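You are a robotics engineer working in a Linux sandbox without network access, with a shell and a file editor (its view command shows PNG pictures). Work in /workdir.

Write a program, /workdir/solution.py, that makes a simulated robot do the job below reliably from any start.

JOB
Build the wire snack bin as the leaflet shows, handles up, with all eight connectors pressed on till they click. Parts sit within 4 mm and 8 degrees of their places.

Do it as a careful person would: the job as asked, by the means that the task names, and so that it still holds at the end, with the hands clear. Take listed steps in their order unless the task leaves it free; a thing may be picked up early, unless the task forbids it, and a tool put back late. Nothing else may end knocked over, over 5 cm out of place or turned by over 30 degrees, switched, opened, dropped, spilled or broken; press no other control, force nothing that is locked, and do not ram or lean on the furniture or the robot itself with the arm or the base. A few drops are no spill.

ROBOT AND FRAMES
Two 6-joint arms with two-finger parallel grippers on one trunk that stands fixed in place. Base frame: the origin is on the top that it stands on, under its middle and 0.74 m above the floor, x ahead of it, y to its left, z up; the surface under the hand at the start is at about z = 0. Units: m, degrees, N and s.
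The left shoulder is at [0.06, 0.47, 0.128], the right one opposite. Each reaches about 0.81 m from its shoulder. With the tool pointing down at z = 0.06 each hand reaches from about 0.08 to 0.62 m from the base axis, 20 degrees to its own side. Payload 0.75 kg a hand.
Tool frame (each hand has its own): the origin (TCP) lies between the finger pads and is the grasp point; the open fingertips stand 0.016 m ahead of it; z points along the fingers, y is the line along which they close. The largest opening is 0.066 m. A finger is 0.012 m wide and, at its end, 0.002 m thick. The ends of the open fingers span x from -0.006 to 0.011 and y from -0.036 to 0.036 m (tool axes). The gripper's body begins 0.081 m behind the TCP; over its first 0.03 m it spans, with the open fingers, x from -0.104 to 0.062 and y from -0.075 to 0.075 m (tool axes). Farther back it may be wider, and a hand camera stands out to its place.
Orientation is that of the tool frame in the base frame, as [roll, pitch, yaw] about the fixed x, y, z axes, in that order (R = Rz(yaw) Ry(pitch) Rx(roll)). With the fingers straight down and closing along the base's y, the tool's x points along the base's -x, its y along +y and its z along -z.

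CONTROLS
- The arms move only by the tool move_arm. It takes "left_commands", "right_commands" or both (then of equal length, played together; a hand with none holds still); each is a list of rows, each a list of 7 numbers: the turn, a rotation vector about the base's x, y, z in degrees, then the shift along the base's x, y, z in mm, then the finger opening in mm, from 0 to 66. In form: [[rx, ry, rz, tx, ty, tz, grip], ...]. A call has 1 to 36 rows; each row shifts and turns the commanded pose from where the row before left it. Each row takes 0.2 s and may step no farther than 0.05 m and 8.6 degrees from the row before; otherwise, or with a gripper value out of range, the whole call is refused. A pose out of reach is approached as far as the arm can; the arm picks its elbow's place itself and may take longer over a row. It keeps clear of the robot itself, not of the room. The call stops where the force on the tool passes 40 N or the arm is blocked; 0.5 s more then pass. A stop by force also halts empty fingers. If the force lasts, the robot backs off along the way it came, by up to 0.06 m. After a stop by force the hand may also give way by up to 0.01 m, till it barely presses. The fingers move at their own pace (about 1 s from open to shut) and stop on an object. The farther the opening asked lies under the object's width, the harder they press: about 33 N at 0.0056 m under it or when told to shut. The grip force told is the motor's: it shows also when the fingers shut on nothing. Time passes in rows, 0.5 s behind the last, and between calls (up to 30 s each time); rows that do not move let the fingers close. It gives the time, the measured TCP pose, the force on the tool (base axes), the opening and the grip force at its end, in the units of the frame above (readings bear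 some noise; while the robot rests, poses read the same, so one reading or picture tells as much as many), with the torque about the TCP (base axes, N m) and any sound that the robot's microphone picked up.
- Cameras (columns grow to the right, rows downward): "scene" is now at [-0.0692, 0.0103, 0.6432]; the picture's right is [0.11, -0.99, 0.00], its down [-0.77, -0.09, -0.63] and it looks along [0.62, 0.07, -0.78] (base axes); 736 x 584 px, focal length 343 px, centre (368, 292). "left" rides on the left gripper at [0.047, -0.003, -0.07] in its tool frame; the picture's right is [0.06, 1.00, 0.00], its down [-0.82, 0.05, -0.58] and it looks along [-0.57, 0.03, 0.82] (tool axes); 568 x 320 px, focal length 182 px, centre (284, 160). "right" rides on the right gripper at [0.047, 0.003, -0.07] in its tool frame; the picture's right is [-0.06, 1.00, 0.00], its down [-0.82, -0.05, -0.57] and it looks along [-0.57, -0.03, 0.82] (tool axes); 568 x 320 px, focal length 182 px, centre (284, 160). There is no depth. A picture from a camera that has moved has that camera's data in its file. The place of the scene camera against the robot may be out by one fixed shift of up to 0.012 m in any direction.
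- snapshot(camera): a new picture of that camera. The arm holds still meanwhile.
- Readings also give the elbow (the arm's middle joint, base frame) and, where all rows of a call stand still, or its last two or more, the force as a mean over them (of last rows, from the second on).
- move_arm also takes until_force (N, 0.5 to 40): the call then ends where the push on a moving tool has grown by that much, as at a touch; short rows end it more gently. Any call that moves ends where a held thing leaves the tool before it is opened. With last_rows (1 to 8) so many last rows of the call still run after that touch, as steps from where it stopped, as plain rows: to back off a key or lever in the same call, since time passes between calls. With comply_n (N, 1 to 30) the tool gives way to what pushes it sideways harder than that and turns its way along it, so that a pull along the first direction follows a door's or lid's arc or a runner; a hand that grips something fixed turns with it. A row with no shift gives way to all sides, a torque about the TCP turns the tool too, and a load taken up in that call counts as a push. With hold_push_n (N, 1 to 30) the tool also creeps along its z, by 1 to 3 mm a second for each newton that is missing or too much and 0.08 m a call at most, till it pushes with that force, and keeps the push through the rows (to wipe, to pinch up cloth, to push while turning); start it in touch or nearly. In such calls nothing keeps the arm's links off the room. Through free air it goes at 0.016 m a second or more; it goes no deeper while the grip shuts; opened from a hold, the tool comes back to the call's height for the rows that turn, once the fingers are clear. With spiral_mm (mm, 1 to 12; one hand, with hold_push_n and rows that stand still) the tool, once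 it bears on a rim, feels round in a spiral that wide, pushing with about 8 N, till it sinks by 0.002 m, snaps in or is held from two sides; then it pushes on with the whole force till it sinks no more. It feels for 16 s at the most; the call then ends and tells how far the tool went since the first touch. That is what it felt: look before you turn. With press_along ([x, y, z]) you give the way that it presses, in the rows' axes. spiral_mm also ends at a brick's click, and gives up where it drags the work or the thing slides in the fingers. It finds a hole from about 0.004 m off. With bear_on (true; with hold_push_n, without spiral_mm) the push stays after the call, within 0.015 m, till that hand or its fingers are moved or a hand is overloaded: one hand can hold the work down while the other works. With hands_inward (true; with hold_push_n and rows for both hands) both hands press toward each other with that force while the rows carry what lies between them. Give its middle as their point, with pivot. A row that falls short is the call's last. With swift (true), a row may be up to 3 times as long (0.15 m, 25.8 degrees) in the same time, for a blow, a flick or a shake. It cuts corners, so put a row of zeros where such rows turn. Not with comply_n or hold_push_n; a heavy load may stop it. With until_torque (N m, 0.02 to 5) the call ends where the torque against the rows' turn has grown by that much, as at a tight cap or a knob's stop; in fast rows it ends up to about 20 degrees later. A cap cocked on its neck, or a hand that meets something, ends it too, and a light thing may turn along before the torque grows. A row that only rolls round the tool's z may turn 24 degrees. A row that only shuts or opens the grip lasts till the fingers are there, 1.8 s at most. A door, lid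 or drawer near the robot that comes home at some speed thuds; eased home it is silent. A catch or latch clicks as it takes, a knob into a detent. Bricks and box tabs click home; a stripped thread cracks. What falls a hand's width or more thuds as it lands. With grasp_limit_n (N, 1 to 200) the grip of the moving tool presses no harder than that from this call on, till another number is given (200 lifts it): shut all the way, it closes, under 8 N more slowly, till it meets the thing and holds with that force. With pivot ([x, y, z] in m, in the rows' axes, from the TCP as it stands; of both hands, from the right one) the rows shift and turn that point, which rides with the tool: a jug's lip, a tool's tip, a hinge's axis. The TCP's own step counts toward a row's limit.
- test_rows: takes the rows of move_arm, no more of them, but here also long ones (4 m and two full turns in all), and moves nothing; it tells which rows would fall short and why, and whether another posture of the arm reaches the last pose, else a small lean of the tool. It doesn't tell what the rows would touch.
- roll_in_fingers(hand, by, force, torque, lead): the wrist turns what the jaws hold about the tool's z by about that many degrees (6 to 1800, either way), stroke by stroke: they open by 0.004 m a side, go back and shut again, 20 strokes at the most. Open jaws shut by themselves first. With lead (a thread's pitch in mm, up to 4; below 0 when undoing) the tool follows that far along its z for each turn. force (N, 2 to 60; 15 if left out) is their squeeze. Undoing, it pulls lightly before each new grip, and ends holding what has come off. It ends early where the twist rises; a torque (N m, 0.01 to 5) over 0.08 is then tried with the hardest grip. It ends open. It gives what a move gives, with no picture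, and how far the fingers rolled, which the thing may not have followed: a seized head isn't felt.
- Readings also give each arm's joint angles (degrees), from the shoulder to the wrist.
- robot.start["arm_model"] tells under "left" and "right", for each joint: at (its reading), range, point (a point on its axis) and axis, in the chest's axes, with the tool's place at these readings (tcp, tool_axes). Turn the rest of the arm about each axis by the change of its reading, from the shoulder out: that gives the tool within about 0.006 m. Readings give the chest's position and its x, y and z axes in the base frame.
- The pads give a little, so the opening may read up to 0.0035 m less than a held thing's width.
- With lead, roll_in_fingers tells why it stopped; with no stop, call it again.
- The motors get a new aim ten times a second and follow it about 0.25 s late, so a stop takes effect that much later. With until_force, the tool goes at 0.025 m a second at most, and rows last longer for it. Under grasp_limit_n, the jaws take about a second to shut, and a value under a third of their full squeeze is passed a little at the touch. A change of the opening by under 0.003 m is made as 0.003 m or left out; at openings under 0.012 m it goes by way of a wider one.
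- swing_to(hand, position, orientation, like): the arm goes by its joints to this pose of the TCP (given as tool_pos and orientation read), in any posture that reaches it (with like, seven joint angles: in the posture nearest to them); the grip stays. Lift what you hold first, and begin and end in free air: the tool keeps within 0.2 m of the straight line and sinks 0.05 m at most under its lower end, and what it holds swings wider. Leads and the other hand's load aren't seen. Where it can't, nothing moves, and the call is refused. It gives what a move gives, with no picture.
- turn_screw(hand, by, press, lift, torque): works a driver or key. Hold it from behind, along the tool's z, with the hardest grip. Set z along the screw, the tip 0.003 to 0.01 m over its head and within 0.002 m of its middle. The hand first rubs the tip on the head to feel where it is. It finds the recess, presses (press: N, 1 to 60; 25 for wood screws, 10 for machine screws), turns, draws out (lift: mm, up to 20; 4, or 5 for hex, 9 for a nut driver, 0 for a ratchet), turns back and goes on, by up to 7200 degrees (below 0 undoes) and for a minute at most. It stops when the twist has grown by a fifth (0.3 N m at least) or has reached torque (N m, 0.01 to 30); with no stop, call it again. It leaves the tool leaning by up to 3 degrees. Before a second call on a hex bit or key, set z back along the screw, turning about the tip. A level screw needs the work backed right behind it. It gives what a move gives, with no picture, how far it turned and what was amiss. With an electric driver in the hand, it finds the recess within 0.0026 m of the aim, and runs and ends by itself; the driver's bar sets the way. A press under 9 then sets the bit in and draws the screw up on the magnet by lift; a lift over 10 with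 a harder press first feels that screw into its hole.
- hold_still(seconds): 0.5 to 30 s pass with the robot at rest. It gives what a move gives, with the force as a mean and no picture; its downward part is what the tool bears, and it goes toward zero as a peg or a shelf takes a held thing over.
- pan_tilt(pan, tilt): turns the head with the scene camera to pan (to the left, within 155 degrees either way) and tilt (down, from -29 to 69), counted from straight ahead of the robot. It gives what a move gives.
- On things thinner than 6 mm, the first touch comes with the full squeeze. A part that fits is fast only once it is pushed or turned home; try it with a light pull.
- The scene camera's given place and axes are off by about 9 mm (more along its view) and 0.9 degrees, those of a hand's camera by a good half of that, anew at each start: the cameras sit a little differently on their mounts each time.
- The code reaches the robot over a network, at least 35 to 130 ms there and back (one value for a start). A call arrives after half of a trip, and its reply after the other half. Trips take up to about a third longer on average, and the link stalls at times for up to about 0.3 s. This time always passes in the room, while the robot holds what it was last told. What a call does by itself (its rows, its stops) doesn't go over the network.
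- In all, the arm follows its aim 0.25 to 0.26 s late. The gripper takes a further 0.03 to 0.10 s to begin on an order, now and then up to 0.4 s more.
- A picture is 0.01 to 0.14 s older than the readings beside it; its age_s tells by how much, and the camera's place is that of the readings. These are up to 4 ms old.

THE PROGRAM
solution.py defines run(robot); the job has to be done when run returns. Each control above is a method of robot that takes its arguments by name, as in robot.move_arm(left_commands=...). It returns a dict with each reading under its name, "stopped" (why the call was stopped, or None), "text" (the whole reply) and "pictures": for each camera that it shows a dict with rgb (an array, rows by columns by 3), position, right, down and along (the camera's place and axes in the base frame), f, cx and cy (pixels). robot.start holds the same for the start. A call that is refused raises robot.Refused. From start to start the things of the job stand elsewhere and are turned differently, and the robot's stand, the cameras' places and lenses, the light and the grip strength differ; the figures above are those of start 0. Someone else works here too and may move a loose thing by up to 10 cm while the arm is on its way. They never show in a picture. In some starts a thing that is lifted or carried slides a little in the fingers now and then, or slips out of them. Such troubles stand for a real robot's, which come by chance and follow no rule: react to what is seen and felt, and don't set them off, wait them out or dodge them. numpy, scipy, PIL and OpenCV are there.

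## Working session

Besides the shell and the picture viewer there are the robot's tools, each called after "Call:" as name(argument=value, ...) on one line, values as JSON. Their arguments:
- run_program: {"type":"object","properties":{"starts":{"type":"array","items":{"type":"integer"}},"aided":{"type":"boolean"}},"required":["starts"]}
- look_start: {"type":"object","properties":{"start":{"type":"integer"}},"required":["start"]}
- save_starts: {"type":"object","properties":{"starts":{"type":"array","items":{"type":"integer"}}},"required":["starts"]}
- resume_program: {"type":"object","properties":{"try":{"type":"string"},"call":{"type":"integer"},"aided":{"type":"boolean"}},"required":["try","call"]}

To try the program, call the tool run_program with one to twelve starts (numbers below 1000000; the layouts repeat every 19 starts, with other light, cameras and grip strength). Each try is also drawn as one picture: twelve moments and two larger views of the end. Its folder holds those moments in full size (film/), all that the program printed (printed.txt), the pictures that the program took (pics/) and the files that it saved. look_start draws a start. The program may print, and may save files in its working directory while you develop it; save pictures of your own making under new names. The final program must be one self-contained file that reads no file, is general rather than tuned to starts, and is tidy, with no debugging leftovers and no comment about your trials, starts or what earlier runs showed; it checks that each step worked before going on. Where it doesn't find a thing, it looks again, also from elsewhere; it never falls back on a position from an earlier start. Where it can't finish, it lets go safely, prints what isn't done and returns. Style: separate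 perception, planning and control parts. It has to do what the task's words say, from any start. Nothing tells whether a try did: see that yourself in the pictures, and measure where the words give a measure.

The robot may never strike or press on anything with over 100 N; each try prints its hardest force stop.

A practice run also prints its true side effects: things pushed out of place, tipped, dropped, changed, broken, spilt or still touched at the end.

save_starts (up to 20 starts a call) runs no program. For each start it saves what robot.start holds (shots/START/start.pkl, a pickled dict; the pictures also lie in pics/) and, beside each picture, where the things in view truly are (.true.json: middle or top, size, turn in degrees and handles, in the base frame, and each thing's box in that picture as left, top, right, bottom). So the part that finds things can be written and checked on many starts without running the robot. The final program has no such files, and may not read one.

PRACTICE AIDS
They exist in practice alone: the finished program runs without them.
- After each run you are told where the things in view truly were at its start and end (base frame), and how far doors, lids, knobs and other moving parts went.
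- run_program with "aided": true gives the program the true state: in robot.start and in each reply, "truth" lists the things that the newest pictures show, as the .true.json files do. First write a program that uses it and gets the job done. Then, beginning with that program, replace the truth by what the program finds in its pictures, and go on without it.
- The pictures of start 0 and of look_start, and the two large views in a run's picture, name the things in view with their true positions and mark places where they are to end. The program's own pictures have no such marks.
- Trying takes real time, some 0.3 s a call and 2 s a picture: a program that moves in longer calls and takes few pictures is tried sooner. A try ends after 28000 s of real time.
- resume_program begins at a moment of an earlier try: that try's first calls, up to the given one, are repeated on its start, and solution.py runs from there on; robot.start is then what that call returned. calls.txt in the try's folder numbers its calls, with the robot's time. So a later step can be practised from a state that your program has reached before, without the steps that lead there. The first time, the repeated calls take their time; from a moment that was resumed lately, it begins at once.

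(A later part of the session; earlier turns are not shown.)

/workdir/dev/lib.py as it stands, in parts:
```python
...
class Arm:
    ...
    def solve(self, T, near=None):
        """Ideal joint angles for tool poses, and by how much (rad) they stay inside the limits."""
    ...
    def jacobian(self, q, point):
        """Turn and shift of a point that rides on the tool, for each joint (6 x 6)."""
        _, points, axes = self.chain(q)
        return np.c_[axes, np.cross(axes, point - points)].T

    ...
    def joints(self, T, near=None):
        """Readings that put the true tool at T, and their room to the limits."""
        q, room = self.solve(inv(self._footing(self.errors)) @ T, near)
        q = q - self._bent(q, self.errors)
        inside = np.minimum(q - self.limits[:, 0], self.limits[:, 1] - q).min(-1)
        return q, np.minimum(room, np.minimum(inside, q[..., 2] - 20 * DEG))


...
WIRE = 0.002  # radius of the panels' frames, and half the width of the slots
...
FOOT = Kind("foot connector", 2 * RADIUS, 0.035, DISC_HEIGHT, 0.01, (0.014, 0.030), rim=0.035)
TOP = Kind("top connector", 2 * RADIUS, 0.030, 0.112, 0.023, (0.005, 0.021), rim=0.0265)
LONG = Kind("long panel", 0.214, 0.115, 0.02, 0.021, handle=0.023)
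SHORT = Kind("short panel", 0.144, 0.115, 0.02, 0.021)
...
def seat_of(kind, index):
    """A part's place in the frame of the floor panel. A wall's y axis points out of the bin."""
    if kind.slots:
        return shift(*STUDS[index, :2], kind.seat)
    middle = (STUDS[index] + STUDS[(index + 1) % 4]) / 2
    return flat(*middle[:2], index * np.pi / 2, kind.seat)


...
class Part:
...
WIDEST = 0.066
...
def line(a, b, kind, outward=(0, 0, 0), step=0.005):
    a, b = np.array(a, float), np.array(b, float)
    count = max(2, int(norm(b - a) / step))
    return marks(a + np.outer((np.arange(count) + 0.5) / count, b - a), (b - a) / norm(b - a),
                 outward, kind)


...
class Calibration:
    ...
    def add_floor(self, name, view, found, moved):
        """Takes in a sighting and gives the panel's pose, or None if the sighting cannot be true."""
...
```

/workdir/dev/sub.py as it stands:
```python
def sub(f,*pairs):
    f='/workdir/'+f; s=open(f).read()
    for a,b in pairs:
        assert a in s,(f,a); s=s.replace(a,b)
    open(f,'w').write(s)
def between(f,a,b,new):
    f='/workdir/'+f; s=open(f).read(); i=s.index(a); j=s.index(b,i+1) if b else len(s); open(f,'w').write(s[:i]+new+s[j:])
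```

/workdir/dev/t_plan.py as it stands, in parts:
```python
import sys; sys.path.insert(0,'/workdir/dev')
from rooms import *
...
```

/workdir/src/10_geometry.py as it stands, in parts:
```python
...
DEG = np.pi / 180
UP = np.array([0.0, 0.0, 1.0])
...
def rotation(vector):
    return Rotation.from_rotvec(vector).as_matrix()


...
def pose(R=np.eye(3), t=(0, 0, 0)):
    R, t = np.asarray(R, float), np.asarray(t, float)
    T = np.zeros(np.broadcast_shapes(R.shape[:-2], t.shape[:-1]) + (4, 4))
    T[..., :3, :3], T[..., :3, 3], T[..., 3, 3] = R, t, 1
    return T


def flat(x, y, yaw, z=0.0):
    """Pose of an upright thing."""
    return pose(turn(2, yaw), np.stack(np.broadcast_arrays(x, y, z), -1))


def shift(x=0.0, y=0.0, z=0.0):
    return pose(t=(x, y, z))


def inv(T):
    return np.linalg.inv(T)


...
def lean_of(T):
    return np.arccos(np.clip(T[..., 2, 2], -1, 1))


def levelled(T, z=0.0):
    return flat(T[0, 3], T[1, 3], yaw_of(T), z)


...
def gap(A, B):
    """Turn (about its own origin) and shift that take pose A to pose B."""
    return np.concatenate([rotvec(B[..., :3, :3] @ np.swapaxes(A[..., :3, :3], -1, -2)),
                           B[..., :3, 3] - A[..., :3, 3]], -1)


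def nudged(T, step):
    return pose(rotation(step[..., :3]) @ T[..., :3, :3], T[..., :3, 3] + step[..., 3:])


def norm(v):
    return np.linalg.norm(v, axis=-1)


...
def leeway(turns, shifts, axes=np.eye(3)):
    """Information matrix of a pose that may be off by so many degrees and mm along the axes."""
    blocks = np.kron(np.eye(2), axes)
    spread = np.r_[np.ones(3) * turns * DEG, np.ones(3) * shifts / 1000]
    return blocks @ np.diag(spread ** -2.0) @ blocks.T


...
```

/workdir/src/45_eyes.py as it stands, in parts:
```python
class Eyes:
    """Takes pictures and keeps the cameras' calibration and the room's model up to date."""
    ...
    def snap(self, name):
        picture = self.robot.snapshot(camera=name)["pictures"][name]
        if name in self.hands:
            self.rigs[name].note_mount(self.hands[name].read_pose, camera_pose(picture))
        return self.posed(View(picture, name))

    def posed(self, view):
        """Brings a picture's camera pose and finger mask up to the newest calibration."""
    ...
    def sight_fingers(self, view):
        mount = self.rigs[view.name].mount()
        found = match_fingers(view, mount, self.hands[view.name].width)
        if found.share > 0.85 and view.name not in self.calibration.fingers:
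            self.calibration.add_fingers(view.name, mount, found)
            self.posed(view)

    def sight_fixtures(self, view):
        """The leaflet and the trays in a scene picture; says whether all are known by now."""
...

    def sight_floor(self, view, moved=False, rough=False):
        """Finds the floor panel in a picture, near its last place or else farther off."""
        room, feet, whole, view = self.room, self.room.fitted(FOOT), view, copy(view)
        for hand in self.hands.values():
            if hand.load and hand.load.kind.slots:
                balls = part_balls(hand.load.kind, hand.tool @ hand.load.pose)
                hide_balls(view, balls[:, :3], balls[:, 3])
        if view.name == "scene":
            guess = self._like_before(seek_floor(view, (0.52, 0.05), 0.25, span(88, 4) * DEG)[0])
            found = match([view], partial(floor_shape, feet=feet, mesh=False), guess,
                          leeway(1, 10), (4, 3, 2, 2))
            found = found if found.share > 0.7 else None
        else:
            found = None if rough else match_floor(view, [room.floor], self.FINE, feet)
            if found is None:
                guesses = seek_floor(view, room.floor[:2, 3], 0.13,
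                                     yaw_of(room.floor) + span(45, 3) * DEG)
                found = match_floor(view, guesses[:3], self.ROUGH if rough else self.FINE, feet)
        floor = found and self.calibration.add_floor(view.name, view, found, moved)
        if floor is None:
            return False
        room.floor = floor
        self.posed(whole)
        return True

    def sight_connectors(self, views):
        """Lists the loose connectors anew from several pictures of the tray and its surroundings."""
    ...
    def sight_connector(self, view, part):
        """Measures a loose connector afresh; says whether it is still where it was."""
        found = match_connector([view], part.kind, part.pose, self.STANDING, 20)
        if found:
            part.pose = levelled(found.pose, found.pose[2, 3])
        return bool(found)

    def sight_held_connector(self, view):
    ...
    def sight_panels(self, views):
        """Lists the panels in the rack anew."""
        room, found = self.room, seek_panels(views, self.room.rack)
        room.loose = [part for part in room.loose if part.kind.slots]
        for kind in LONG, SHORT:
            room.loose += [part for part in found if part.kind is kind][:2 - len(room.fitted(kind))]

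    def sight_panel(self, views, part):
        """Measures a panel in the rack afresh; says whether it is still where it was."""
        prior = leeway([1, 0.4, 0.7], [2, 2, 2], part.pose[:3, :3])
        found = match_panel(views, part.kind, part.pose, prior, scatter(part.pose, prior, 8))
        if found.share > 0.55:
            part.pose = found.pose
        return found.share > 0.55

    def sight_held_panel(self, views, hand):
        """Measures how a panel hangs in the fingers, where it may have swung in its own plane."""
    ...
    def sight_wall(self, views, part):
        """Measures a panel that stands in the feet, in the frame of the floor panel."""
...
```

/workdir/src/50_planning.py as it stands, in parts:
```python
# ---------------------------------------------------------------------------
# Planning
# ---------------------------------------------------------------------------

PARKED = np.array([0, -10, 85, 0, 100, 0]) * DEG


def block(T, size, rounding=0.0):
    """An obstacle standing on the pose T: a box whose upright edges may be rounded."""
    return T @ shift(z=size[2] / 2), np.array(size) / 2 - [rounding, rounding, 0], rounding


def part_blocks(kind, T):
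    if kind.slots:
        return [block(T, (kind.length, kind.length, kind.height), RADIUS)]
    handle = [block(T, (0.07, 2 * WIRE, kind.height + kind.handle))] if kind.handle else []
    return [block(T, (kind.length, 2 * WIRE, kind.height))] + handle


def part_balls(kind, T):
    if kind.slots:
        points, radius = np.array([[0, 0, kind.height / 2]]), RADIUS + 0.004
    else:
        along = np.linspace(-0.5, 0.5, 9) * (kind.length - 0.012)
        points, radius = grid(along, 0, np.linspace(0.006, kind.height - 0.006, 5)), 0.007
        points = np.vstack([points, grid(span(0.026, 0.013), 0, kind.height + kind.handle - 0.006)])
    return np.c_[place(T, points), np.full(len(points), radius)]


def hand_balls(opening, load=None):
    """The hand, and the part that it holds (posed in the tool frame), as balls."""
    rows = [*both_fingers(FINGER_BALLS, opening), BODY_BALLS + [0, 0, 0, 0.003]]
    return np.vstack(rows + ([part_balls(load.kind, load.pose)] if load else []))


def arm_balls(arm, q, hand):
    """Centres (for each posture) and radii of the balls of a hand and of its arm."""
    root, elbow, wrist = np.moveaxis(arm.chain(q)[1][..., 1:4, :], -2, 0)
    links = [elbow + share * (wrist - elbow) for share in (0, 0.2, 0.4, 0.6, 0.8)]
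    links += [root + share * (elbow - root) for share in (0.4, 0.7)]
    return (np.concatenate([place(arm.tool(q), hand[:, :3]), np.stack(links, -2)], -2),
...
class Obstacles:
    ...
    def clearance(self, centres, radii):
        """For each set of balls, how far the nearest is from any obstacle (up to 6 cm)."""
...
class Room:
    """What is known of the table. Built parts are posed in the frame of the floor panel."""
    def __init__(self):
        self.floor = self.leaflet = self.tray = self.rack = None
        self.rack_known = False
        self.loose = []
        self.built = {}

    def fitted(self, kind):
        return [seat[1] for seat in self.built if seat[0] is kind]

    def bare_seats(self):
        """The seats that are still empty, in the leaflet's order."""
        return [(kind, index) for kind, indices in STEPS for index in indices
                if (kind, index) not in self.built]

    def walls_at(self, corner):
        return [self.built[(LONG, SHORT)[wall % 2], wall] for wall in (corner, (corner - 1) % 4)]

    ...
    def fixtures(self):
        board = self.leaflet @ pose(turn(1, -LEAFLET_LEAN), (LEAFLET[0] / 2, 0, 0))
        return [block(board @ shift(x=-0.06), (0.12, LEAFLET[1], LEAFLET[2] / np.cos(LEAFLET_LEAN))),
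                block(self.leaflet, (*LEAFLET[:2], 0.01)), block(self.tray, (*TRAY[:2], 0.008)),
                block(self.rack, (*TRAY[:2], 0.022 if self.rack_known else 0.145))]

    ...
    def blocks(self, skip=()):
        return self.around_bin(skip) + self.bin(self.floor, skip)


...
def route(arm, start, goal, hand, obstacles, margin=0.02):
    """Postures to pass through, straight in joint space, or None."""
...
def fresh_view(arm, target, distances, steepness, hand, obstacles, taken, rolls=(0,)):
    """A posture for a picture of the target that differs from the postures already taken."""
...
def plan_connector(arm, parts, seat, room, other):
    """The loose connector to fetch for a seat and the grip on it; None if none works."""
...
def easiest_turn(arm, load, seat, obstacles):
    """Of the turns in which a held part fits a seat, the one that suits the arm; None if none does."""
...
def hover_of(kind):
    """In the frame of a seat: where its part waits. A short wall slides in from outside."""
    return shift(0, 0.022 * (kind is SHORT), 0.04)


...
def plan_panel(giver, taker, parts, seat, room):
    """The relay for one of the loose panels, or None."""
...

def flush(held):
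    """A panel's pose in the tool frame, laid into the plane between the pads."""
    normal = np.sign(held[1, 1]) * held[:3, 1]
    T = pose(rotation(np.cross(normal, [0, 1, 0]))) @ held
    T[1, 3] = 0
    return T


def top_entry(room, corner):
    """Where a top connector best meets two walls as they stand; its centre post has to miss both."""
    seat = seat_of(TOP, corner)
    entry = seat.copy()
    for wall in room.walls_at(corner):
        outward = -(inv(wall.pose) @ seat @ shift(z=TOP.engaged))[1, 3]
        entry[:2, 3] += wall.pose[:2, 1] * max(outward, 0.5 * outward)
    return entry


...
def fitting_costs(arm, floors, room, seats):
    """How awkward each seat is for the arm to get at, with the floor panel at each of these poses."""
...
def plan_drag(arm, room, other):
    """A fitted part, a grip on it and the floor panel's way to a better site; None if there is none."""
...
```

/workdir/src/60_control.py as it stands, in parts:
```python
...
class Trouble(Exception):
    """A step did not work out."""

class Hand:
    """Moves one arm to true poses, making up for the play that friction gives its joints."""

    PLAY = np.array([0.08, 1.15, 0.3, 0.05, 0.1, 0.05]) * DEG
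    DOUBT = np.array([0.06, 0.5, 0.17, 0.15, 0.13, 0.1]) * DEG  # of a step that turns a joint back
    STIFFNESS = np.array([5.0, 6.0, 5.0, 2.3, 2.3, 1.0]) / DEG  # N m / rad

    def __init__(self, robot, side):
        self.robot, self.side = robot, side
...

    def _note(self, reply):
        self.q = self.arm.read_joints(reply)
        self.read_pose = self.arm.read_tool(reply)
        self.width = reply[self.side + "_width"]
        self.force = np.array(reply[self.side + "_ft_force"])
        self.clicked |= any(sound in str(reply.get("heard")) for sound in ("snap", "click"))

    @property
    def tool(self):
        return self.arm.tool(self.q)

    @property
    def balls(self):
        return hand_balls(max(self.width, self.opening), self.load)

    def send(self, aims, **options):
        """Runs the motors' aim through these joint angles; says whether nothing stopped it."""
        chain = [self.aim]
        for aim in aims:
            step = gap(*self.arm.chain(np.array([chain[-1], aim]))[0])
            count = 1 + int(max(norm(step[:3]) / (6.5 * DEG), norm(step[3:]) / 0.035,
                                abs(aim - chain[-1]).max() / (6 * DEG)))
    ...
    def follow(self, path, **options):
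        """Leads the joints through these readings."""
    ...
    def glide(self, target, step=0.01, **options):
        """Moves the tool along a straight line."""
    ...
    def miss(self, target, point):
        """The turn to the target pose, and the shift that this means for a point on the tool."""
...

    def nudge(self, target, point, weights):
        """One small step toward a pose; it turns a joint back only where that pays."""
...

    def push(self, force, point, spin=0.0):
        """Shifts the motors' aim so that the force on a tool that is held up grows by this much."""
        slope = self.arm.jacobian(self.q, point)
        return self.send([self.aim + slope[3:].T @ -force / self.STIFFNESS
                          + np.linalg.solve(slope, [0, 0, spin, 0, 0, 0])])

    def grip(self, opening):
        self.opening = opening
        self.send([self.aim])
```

```bash
cd /workdir && cat > /tmp/e2.py <<'E'
import sys; sys.path.insert(0,'/workdir/dev')
from sub import *
sub('src/10_geometry.py',('def nudged(T, step):','''def near(A, B, degrees, millimetres):
    way = gap(A, B)
    return norm(way[:3]) < degrees * DEG and norm(way[3:]) < millimetres / 1000


def nudged(T, step):'''))
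sub('src/60_control.py',
('''class Hand:''','''class OutOfReach(Trouble):
    """The left arm cannot get at a seat from where the bin stands."""


class Hand:'''),
('''    @property
    def balls(self):''','''    @property
    def holds(self):
        """Whether the fingers are shut on something as thick as their load."""
        return self.opening == 0 and self.width > (0.025 if self.load.kind.slots else WIRE)

    @property
    def balls(self):'''))
between('src/60_control.py','    def push(self','    def grip(','''    def push(self, force, target, point):
        """Makes a tool that is held up press down harder by this force, and keeps it on its line."""
        slope = self.arm.jacobian(self.q, point)
        mend = np.linalg.solve(slope, self.miss(target, point) * [0.6, 0.6, 1, 0.6, 0.6, 0])
        return self.send([self.aim + mend - force * slope[5] / self.STIFFNESS])

''')
sub('src/50_planning.py',('''        self.rack_known = False
''','''        self.rack_known = False
        self.touched = False  # the bin, since the floor panel was last seen
'''))
sub('src/45_eyes.py',
('def sight_floor(self, view, moved=False, rough=False):','def sight_floor(self, view, rough=False):'),
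('add_floor(view.name, view, found, moved)','add_floor(view.name, view, found, room.touched)'),
('''        room.floor = floor
''','''        room.floor, room.touched = floor, False
'''),
('leeway([1, 0.4, 0.7], [2, 2, 2], part.pose[:3, :3])','leeway([1, 0.2, 0.5], [0.5, 2, 0.3], part.pose[:3, :3])'))
open('/workdir/src/70_job.py','w').write('''# ---------------------------------------------------------------------------
# The job
# ---------------------------------------------------------------------------

# How much a turn (rad) and a shift (m) about and along x, y and z matter when a hand closes in.
FINE_WEIGHTS = np.array([0.05, 0.05, 0.04, 1, 1, 0.4])
PANEL_WEIGHTS = np.array([0.08, 0.08, 0.1, 1, 1, 0.4])
# The rising push on a connector (N), each with a twist (degrees) that frees it if it binds.
PUSHES = ((13, 0), (19, 0), (24, 0), (26, 0), (26, 2), (28, -2), (30, 0), (32, 4), (32, -4), (32, 7),
          (32, -7), (32, 0))
AWKWARD = 4.5  # a seat that costs more than this is brought nearer first
SETBACKS = 10


class Builder:
    """The left hand fits every part; the right hand passes it the panels and watches."""

    def __init__(self, robot):
        self.robot, self.room = robot, Room()
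        self.left, self.right = Hand(robot, "left"), Hand(robot, "right")
        self.eyes = Eyes(robot, (self.left, self.right), self.room)
        self.relay = None  # of the panel that is on its way
        self.sited = False  # whether the floor panel lies where the arm works best
        self.doubts = []

    # -- getting about

    def other(self, hand):
        return self.right if hand is self.left else self.left

    def other_balls(self, hand):
        other = self.other(hand)
        return arm_balls(other.arm, other.q, other.balls)

    def obstacles(self, hand):
        return Obstacles(self.room.blocks(), self.other_balls(hand))

    def travel(self, hand, q, margin=0.025):
        def way():
            return (route(hand.arm, hand.q, q, hand.balls, self.obstacles(hand), margin)
                    or route(hand.arm, hand.q, q, hand.balls, self.obstacles(hand), margin / 2))

        vias = way()
        if not vias and q is not PARKED and not self.other(hand).load:
            self.park(self.other(hand))
            vias = way()
        if not vias:
            raise Trouble("no free way for the %s arm" % hand.side)
        if not hand.follow([q for via in vias for q in (via, via)]):
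            raise Trouble("the %s arm was stopped on its way" % hand.side)

    def reach(self, hand, T):
        q, room = hand.arm.joints(T)
        if room < 0:
            raise OutOfReach("out of the %s arm's reach" % hand.side)
        self.travel(hand, q)

    def park(self, hand):
        if abs(hand.q - PARKED).max() > 5 * DEG:
            self.travel(hand, PARKED)

    def settle(self, hand, target, point, drops, weights=FINE_WEIGHTS):
        """Comes down on a pose through these heights over it, as downward steps end most exactly."""
        for drop in drops:
            hand.nudge(shift(z=drop) @ target, point + drop * UP, weights)

    # -- looking around

    def survey(self):
        for hand in self.left, self.right:
            lifts = hand.q - np.outer(np.arange(0, 40, 2), [0, DEG, 0, 0, 0, 0])
            high = lifts[np.argmax(hand.arm.tool(lifts)[:, 2, 3] > 0.33)]
            hand.follow([high, high, np.r_[0, high[1:]], PARKED])
        self.look_over_table()
        for hand in self.right, self.left:
            self.calibrate(hand)
            self.park(hand)
        self.take_stock()

    def take_stock(self):
        self.look_over_table()
        if any(not kind.slots for kind, _ in self.room.bare_seats()):
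            self.find_panels()
            self.park(self.right)
        self.find_connectors()

    def look_over_table(self):
        for head in None, (0, 52), (15, 45), (-15, 45):
            if head:
                self.robot.pan_tilt(pan=head[0], tilt=head[1])
            view = self.eyes.snap("scene")
            if (self.eyes.sight_floor(view) or bool(self.room.built)) & self.eyes.sight_fixtures(view):
                return
        raise Trouble("the floor panel, the trays or the leaflet are not to be seen")

    def look(self, hand, target, distances, steepness, taken, rolls=(0,)):
        """A picture of the target from a posture unlike those taken before."""
        if not hand.load:
            hand.opening = WIDEST
        q = fresh_view(hand.arm, target, distances, steepness, hand.balls, self.obstacles(hand),
                       taken, rolls)
        if q is None:
            raise Trouble("no place to look from")
        taken.append(q)
        self.travel(hand, q, 0.04)
        return self.eyes.snap(hand.side)

    def calibrate(self, hand):
        taken, good = [], 0
        for _ in range(12):
            view = self.look(hand, self.room.floor[:3, 3], (0.2, 0.26, 0.32), (38, 90), taken,
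                             (0, -70 * DEG, 70 * DEG) if good > 1 else (0,))
            self.eyes.sight_fingers(view)
            good += self.eyes.sight_floor(view, rough=good < 3)
            if good == 6:
                return
        raise Trouble("the %s camera does not make out the floor panel" % hand.side)

    def find_floor(self, hand):
        taken = []
        for _ in range(5):
            view = self.look(hand, self.room.floor[:3, 3], (0.2, 0.26, 0.32), (40, 90), taken)
            if self.eyes.sight_floor(view):
                return
        raise Trouble("the floor panel is not to be seen")

    def find_connectors(self):
        room, views, taken = self.room, [], []
        for x, y in (0.03, 0), (-0.14, 0), (-0.05, 0), (-0.1, -0.1), (-0.1, 0.1), (0.05, 0):
            views.append(self.look(self.left, room.tray[:3, 3] + [x, y, 0], (0.22, 0.28), (40, 62),
                                   taken))
            if len(views) > 2:
                self.eyes.sight_connectors(views)
                if not room.missing(FOOT) + room.missing(TOP):
                    return

    def find_panels(self):
        room, views, taken = self.room, [], []
        room.rack_known = False
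        for _ in range(5):
            views.append(self.look(self.right, room.rack[:3, 3] + 0.07 * UP, (0.2, 0.26), (25, 70),
                                   taken))
            if len(views) > 1:
                self.eyes.sight_panels(views)
                if not room.missing(LONG) + room.missing(SHORT):
                    break
        room.rack_known = True

    def watch(self, target, taken):
        """A picture of a spot on the bin from the right hand."""
        return self.look(self.right, target, (0.2, 0.25, 0.3, 0.36), (25, 60), taken)

    # -- taking up and putting down

    def take(self, hand, part, grip):
        """From its waiting pose the hand moves in on a part and shuts."""
        target = part.pose @ grip
        hand.glide(target @ shift(z=-0.025))
        if not hand.glide(shift(z=0.005) @ target, until_force=15):
            raise Trouble("the %s hand met something on its way in" % hand.side)
        self.settle(hand, target, target[:3, 3], (0.002, 0))
        hand.grip(0)
        hand.load = Part(part.kind, centred(part.kind, inv(hand.tool) @ part.pose),
                         part.pose if part.home is None else part.home)
        if not hand.holds:
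            raise Trouble("the grip missed the %s" % part.kind.name)

    def lift(self, hand, height):
        hand.glide(shift(z=height) @ hand.tool)
        if not hand.holds:
            raise Trouble("the %s slipped out" % hand.load.kind.name)

    def let_go(self, hand):
        """Opens the hand and draws it back; gives the part as it was left, and the grip it had."""
        load, hand.load = hand.load, None
        part = Part(load.kind, hand.tool @ load.pose, load.home)
        hand.grip(load.kind.opening)
        hand.glide(hand.tool @ load.kind.backed)
        return part, inv(load.pose)

    def sink(self, hand, seat, entry):
        """Lowers the held part, first toward `entry`, till it bears; gives its height and free force."""
        kind, grip, goal = hand.load.kind, inv(hand.load.pose), entry
        weights = FINE_WEIGHTS if kind.slots else PANEL_WEIGHTS
        hand.glide(shift(z=kind.engaged + 0.011) @ goal @ grip)
        self.settle(hand, goal @ grip, goal[:3, 3], kind.engaged + np.array([0.008, 0.004]), weights)
        free, waits = hand.force[2], 4
        for _ in range(24):
            height = (hand.tool @ hand.load.pose)[2, 3] - seat[2, 3]
            if hand.force[2] - free > (7 if height > 0.004 else 3.5) or height < -0.006:
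                break
            goal = entry if height > kind.engaged - 0.007 else seat
            wait = (waits > 0 and height > kind.engaged - 0.002
                    and norm((weights * hand.miss(goal @ grip, goal[:3, 3]))[:5]) > 0.0015)
            waits -= wait
            self.settle(hand, goal @ grip, goal[:3, 3], [height - (0.0005 if wait else 0.004)], weights)
        return height, free

    def press(self, hand, seat, free, pushes):
        """Raises a straight push on the held part till it clicks or the pushes run out, and eases off."""
        start, grip = hand.aim, inv(hand.load.pose)
        for level, spin in pushes:
            if hand.clicked:
                hand.push(0, seat @ grip, seat[:3, 3])
                break
            if not hand.push(np.clip(level - (hand.force[2] - free), 0, 7),
                             seat @ flat(0, 0, spin * DEG) @ grip, seat[:3, 3]):
                return
        hand.send([start])

    def put_back(self, hand):
        """Returns the held part to where it was taken from."""
        if hand is self.left and not hand.load.kind.slots:
            self.hand_over(hand)
            hand = self.right
        home = hand.load.home
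        spin = easiest_turn(hand.arm, hand.load, home, Obstacles(self.room.fixtures()[:1]))
        if spin is None:
            raise Trouble("the %s cannot be put back" % hand.load.kind.name)
        self.reach(hand, shift(z=0.05) @ home @ spin @ inv(hand.load.pose))
        self.sink(hand, home @ spin, home @ spin)
        part, _ = self.let_go(hand)
        self.room.loose.append(Part(part.kind, part.pose))

    # -- fetching

    def fetch_connector(self, kind, seat):
        hand, room = self.left, self.room
        for _ in range(4):
            parts = [part for part in room.loose if part.kind is kind]
            if not parts:
                raise Trouble("no %s is to be seen" % kind.name)
            plan = plan_connector(hand.arm, parts, seat, room, self.other_balls(hand))
            if not plan:
                raise OutOfReach("no grip suits the %s" % kind.name)
            part, grip = plan
            planned, hand.opening = part.pose, kind.opening
            self.reach(hand, planned @ grip @ kind.backed)
            if not self.eyes.sight_connector(self.eyes.snap(hand.side), part):
                self.find_connectors()
            elif near(planned, part.pose, 5, 4):
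                self.take(hand, part, grip)
                room.loose.remove(part)
                return self.lift(hand, 0.05)
        raise Trouble("no %s can be gripped" % kind.name)

    def fetch_panel(self, kind, seat):
        """The right hand draws a panel out of the rack and passes it to the left."""
        hand, room = self.right, self.room
        self.park(self.left)
        parts = [part for part in room.loose if part.kind is kind]
        if not parts:
            raise Trouble("no %s is to be seen" % kind.name)
        self.relay = plan_panel(hand.arm, self.left.arm, parts, seat, room)
        if not self.relay:
            raise OutOfReach("no grips suit the %s" % kind.name)
        part, grip, hand.opening = self.relay.part, self.relay.grips[hand.side], kind.opening
        self.reach(hand, part.pose @ grip @ kind.backed)
        if not self.eyes.sight_panel([self.eyes.snap(hand.side), self.eyes.snap("scene")], part):
            raise Trouble("the %s is no longer in its place" % kind.name)
        self.take(hand, part, grip)
        room.loose.remove(part)
        self.lift(hand, 0.04)
        self.hand_over(hand)

    def hand_over(self, giver):
        taker, load = self.other(giver), giver.load
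        self.reach(giver, self.relay.station @ inv(load.pose))
        self.eyes.sight_held_panel([self.eyes.snap("scene")], giver)
        panel, grip = Part(load.kind, giver.tool @ load.pose, load.home), self.relay.grips[taker.side]
        taker.opening = load.kind.opening
        self.reach(taker, panel.pose @ grip @ load.kind.backed)
        self.take(taker, panel, grip)
        self.let_go(giver)
        self.park(giver)
        self.eyes.sight_held_panel([self.eyes.snap("scene"), self.eyes.snap(taker.side)], taker)

    # -- fitting

    def line_up(self, index, taken):
        """Holds the part over its seat and measures both; gives the seat and the entry to it."""
        hand, room, eyes, kind = self.left, self.room, self.eyes, self.left.load.kind
        seat = seat_of(kind, index)
        for _ in range(3):
            floor, held = room.floor, hand.load.pose
            spin = easiest_turn(hand.arm, hand.load, floor @ seat, Obstacles(room.blocks()))
            if spin is None:
                raise OutOfReach("the hand cannot bring the %s to its seat" % kind.name)
            self.reach(hand, floor @ seat @ hover_of(kind) @ spin @ inv(held))
            views = [] if kind is FOOT else [self.watch((floor @ seat)[:3, 3] + 0.02 * UP, taken)]
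            views.append(eyes.snap(hand.side))
            if not any([eyes.sight_floor(view) for view in views]):
                self.find_floor(self.right)
            views = [eyes.posed(view) for view in views]
            if kind.slots:
                eyes.sight_held_connector(views[-1])
            else:
                eyes.sight_held_panel(views, hand)
            if near(floor, room.floor, 3, 6) and near(held, hand.load.pose, 8, 10):
                break
        for wall in room.walls_at(index) if kind is TOP else ():
            eyes.sight_wall(views, wall)
        entry = top_entry(room, index) if kind is TOP else seat
        return room.floor @ seat @ spin, room.floor @ entry @ spin

    def bring_in(self, index):
        """Lowers the held part till it has caught in its seat; gives the seat, height and free force."""
        hand, kind, taken = self.left, self.left.load.kind, []
        for _ in range(3):
            seat, entry = self.line_up(index, taken)
            hand.clicked, self.room.touched = False, True
            height, free = self.sink(hand, seat, entry)
            if height < 0.9 * kind.engaged - (0 if kind is FOOT else 0.003) and hand.holds:
                return seat, height, free
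            self.lift(hand, 0.02)
        raise Trouble("the %s does not go into its seat" % kind.name)

    def fit_connector(self, kind, corner):
        hand, room = self.left, self.room
        self.fetch_connector(kind, room.floor @ seat_of(kind, corner))
        seat, _, free = self.bring_in(corner)
        for tries_left in 2, 1, 0:
            self.press(hand, seat, free, PUSHES)
            part, grip = self.let_go(hand)
            if hand.clicked or not tries_left:
                break
            self.eyes.sight_connector(self.eyes.snap(hand.side), part)
            self.take(hand, part, grip)
            free = hand.force[2]
        if not hand.clicked:
            self.doubts.append("a %s did not click" % kind.name)
        room.built[kind, corner] = Part(kind, seat_of(kind, corner))

    def fit_panel(self, kind, index):
        hand, room = self.left, self.room
        self.fetch_panel(kind, room.floor @ seat_of(kind, index))
        for _ in range(3):
            seat, height, free = self.bring_in(index)
            if height > 0.004:
                self.press(hand, seat, free, PUSHES[:2])
            part, grip = self.let_go(hand)
            wall = Part(kind, seat_of(kind, index))
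            spin = inv(room.floor @ wall.pose) @ seat
            if not self.eyes.sight_wall([self.eyes.snap("right"), self.eyes.snap("left")], wall):
                if not self.eyes.sight_wall([self.watch(seat[:3, 3], [self.right.q])], wall):
                    raise Trouble("the %s does not stand in the feet" % kind.name)
            if lean_of(wall.pose) < 1.6 * DEG and abs(wall.pose[2, 3] - kind.seat) < 0.004:
                room.built[kind, index] = wall
                return
            part.pose = room.floor @ wall.pose @ spin
            self.take(hand, part, grip)
            self.lift(hand, 0.04)
        raise Trouble("the %s does not stand upright" % kind.name)

    def drag_floor(self):
        """Slides the bin, by a fitted part, to where the left hand works better; says whether it did."""
        hand, room = self.left, self.room
        plan = plan_drag(hand.arm, room, self.other_balls(hand))
        if not plan:
            return False
        part, grip, way = plan
        hand.opening = part.kind.opening
        self.reach(hand, room.floor @ part.pose @ grip @ part.kind.backed)
        self.eyes.sight_floor(self.eyes.snap(hand.side))
        if near(way[0], room.floor, 3, 8):
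            self.take(hand, Part(part.kind, room.floor @ part.pose), grip)
            hand.load.home, room.touched = None, True
            grip = inv(room.floor) @ hand.tool
            for leg in np.array_split(way[1:], 4):
                hand.follow(hand.arm.joints(shift(z=0.001) @ leg @ grip, hand.q)[0])
            room.floor = levelled(hand.tool @ inv(grip))
            self.let_go(hand)
            self.find_floor(hand)
        return True

    def next_seat(self):
        """The easiest seat of the step that is due, after bringing the bin within reach."""
        room = self.room
        seats = [seat for seat in room.bare_seats() if seat[0] is room.bare_seats()[0][0]]
        self.park(self.right)
        for drags_left in 3, 2, 1, 0:
            costs = fitting_costs(self.left.arm, room.floor[None], room, seats)[:, 0]
            if not room.built or not drags_left or self.sited and costs.min() < AWKWARD:
                break
            moved = self.drag_floor()
            self.sited = not moved or bool(room.fitted(LONG))
            if not moved:
                break
        return seats[costs.argmin()]

    # -- the whole

    def clear_hands(self):
        """Leaves both hands empty and parked, whatever they were in the middle of."""
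        for hand in self.left, self.right:
            load = hand.load
            if load and (not hand.holds or load.home is None or self.other(hand).load):
                self.let_go(hand)
            elif self.obstacles(hand).clearance(*arm_balls(hand.arm, hand.q, hand.balls)) < 0.02:
                hand.glide(shift(z=0.04) @ hand.tool if load else hand.tool @ shift(z=-0.04))
        for hand in self.left, self.right:
            if hand.load:
                self.put_back(hand)
        for hand in self.left, self.right:
            self.park(hand)

    def build(self):
        setbacks, upset = 0, False
        while self.room.bare_seats():
            try:
                if upset:
                    self.clear_hands()
                    self.take_stock()
                    self.find_floor(self.left)
                    upset = False
                kind, index = self.next_seat()
                (self.fit_connector if kind.slots else self.fit_panel)(kind, index)
            except Trouble as trouble:
                print("Setback:", trouble)
                setbacks, upset = setbacks + 1, True
                self.sited &= not isinstance(trouble, OutOfReach)
                if setbacks == SETBACKS:
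                    return


def run(robot):
    builder = Builder(robot)
    try:
        builder.survey()
        builder.build()
        builder.clear_hands()
    except Trouble as trouble:
        print("Stopped:", trouble)
    undone = ["a %s is not fitted" % kind.name for kind, _ in builder.room.bare_seats()]
    print("Not done: " + "; ".join(undone + builder.doubts) if undone or builder.doubts
          else "The bin is built.")
''')
sub('src/50_planning.py',
('''    def walls_at(self, corner):''','''    def missing(self, kind):
        """How many parts of a kind are neither fitted nor known to lie anywhere."""
        return (sum(seat[0] is kind for seat in self.bare_seats())
                - sum(part.kind is kind for part in self.loose))

    def walls_at(self, corner):'''))
between('src/50_planning.py','def flush(held)','def top_entry','''def centred(kind, held):
    """A part's pose in the tool frame once the pads have pushed it, and laid a panel flat, between them."""
    normal = np.sign(held[1, 1]) * held[:3, 1]
    T = held.copy() if kind.slots else pose(rotation(np.cross(normal, [0, 1, 0]))) @ held
    T[1, 3] = 0
    return T


''')
E
python /tmp/e2.py && dev/build.sh lib && (python dev/t_plan.py 4.5 4 10 15 8 0 1 2 3 5 > /tmp/p1.txt 2>&1 &  python dev/t_plan.py 4.5 6 7 9 11 12 13 14 16 17 18 > /tmp/p2.txt 2>&1; wait); cat /tmp/p1.txt /tmp/p2.txt
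```

```text
4 f2:0.1/20 DRAG(foot t28 [-75 -63  54]) nodrag f0:0.1/20 f3:0.1/20 f1:2.8/52 l2:0.0/42 l0:1.3/42 s3:0.0/18 s1:2.8/None DRAG(shor t34 [ 68   0 -45]) s1:0.0/34 t2:0.7/20 t3:1.1/28 t1:1.9/44 t0:3.2/None DRAG(long t26 [105   9  45]) t0:1.7/36  14s
10 f0:0.2/20 DRAG(foot t36 [ -98 -108  117]) nodrag f1:0.1/20 f2:0.1/20 f3:3.1/44 l0:0.0/18 l2:0.6/34 s1:0.0/18 s3:3.4/None DRAG(shor t34 [ 60  -9 -63]) s3:0.0/26 t0:0.7/20 t1:0.7/20 t3:2.6/44 t2:2.8/None DRAG(shor t26 [-60  36  45]) t2:0.7/20  13s
15 f3:0.1/20 DRAG(foot t20 [ 53 -63  81]) nodrag f2:0.1/20 f0:0.4/20 f1:1.8/36 l2:0.0/18 l0:1.6/34 s3:0.0/26 s1:0.0/26 t0:0.7/20 t2:0.7/20 t3:0.7/20 t1:3.1/None DRAG(shor t26 [ 75  36 -63]) t1:0.7/20  14s
8 f3:0.1/20 DRAG(foot t20 [ 30 -45  81]) nodrag f2:0.1/20 f0:0.1/20 f1:1.6/28 l2:0.0/18 l0:1.0/34 s3:0.0/18 s1:0.1/34 t0:0.7/20 t2:0.7/20 t3:0.7/20 t1:2.2/28  12s
0 f3:0.1/20 DRAG(foot t20 [ -7 -90 117]) nodrag f0:0.1/20 f2:0.1/20 f1:0.1/20 l2:0.0/18 l0:0.2/26 s1:0.0/18 s3:0.0/26 t0:0.7/20 t1:0.7/20 t2:0.7/20 t3:0.7/20  12s
1 f0:0.1/20 DRAG(foot t20 [-38 -99  54]) nodrag f1:0.1/20 f3:0.1/20 f2:0.1/20 l0:0.0/18 l2:0.0/26 s3:0.0/18 s1:0.1/26 t0:0.7/20 t1:0.7/20 t3:0.7/20 t2:0.7/20  12s
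2 f0:0.1/20 DRAG(foot t20 [  7 -54 108]) nodrag f2:0.1/20 f3:0.1/20 f1:0.1/20 l0:0.0/26 l2:0.0/26 s3:0.0/26 s1:0.0/26 t0:0.7/20 t2:0.7/20 t3:0.7/20 t1:0.8/20  12s
3 f1:0.1/20 DRAG(foot t20 [-90 -81  72]) nodrag f2:0.1/20 f3:0.1/20 f0:0.1/20 l2:0.0/26 l0:0.0/26 s1:0.0/26 s3:0.0/26 t1:0.7/20 t2:0.7/20 t3:0.7/20 t0:0.7/20  12s
5 f0:0.1/20 DRAG(foot t20 [-22 -81  36]) nodrag f1:0.1/20 f2:0.1/20 f3:0.2/20 l0:0.0/18 l2:0.1/26 s1:0.0/26 s3:0.0/26 t0:0.7/20 t1:0.7/20 t2:0.7/20 t3:0.7/20  12s
6 f0:0.1/20 DRAG(foot t20 [  -8 -135   63]) nodrag f1:0.1/20 f3:0.1/20 f2:0.1/20 l0:0.0/26 l2:0.0/34 s1:0.0/34 s3:0.0/34 t0:0.7/20 t1:0.7/20 t2:0.7/20 t3:0.7/20  13s
7 f1:0.1/20 DRAG(foot t20 [ 38 -72  54]) nodrag f0:0.1/20 f2:0.1/20 f3:0.1/20 l0:0.0/18 l2:0.0/34 s1:0.0/18 s3:0.0/34 t0:0.7/20 t1:0.7/20 t2:0.7/20 t3:0.7/20  13s
9 f1:0.1/20 DRAG(foot t20 [ 30 -45  54]) nodrag f0:0.1/20 f2:0.1/20 f3:0.1/20 l0:0.0/18 l2:0.0/26 s1:0.0/26 s3:0.0/26 t0:0.7/20 t1:0.7/20 t2:0.7/20 t3:0.7/20  11s
11 f0:0.1/20 DRAG(foot t20 [ -7 -63  36]) nodrag f1:0.1/20 f2:0.1/20 f3:0.1/20 l0:0.0/18 l2:0.0/26 s1:0.0/18 s3:0.0/34 t0:0.7/20 t1:0.7/20 t2:0.7/20 t3:0.7/20  13s
12 f2:0.1/20 DRAG(foot t20 [  15 -126   63]) nodrag f1:0.1/20 f3:0.1/20 f0:0.2/20 l0:0.0/18 l2:0.0/18 s1:0.0/18 s3:0.6/34 t1:0.7/20 t2:0.7/20 t3:0.7/20 t0:0.9/20  12s
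13 f2:0.1/20 DRAG(foot t20 [-22 -81  99]) nodrag f0:0.1/20 f1:0.1/20 f3:0.1/20 l0:0.0/18 l2:0.0/26 s1:0.0/26 s3:0.0/26 t0:0.7/20 t1:0.7/20 t2:0.7/20 t3:0.7/20  11s
14 f0:0.1/20 DRAG(foot t20 [ 15 -90  27]) nodrag f1:0.1/20 f3:0.1/20 f2:0.1/20 l0:0.0/26 l2:0.0/34 s3:0.0/26 s1:0.3/34 t0:0.7/20 t1:0.7/20 t3:0.7/20 t2:0.7/20  12s
16 f2:0.1/20 DRAG(foot t20 [-22 -45  81]) nodrag f0:0.1/20 f3:0.1/20 f1:0.1/20 l0:0.0/18 l2:0.0/26 s3:0.0/18 s1:0.0/26 t0:0.7/20 t1:0.7/20 t2:0.7/20 t3:0.7/20  12s
17 f0:0.1/20 DRAG(foot t20 [ 15 -63  90]) nodrag f1:0.1/20 f3:0.1/20 f2:0.1/20 l0:0.0/18 l2:0.0/26 s1:0.0/26 s3:0.0/26 t0:0.7/20 t1:0.7/20 t3:0.7/12 t2:0.7/20  11s
18 f1:0.1/20 DRAG(foot t20 [ -7 -90  27]) nodrag f0:0.1/20 f2:0.1/20 f3:0.5/20 l0:0.0/18 l2:1.1/34 s1:0.0/18 s3:0.0/26 t0:0.7/20 t1:0.7/20 t2:0.7/20 t3:1.2/20  10s
```

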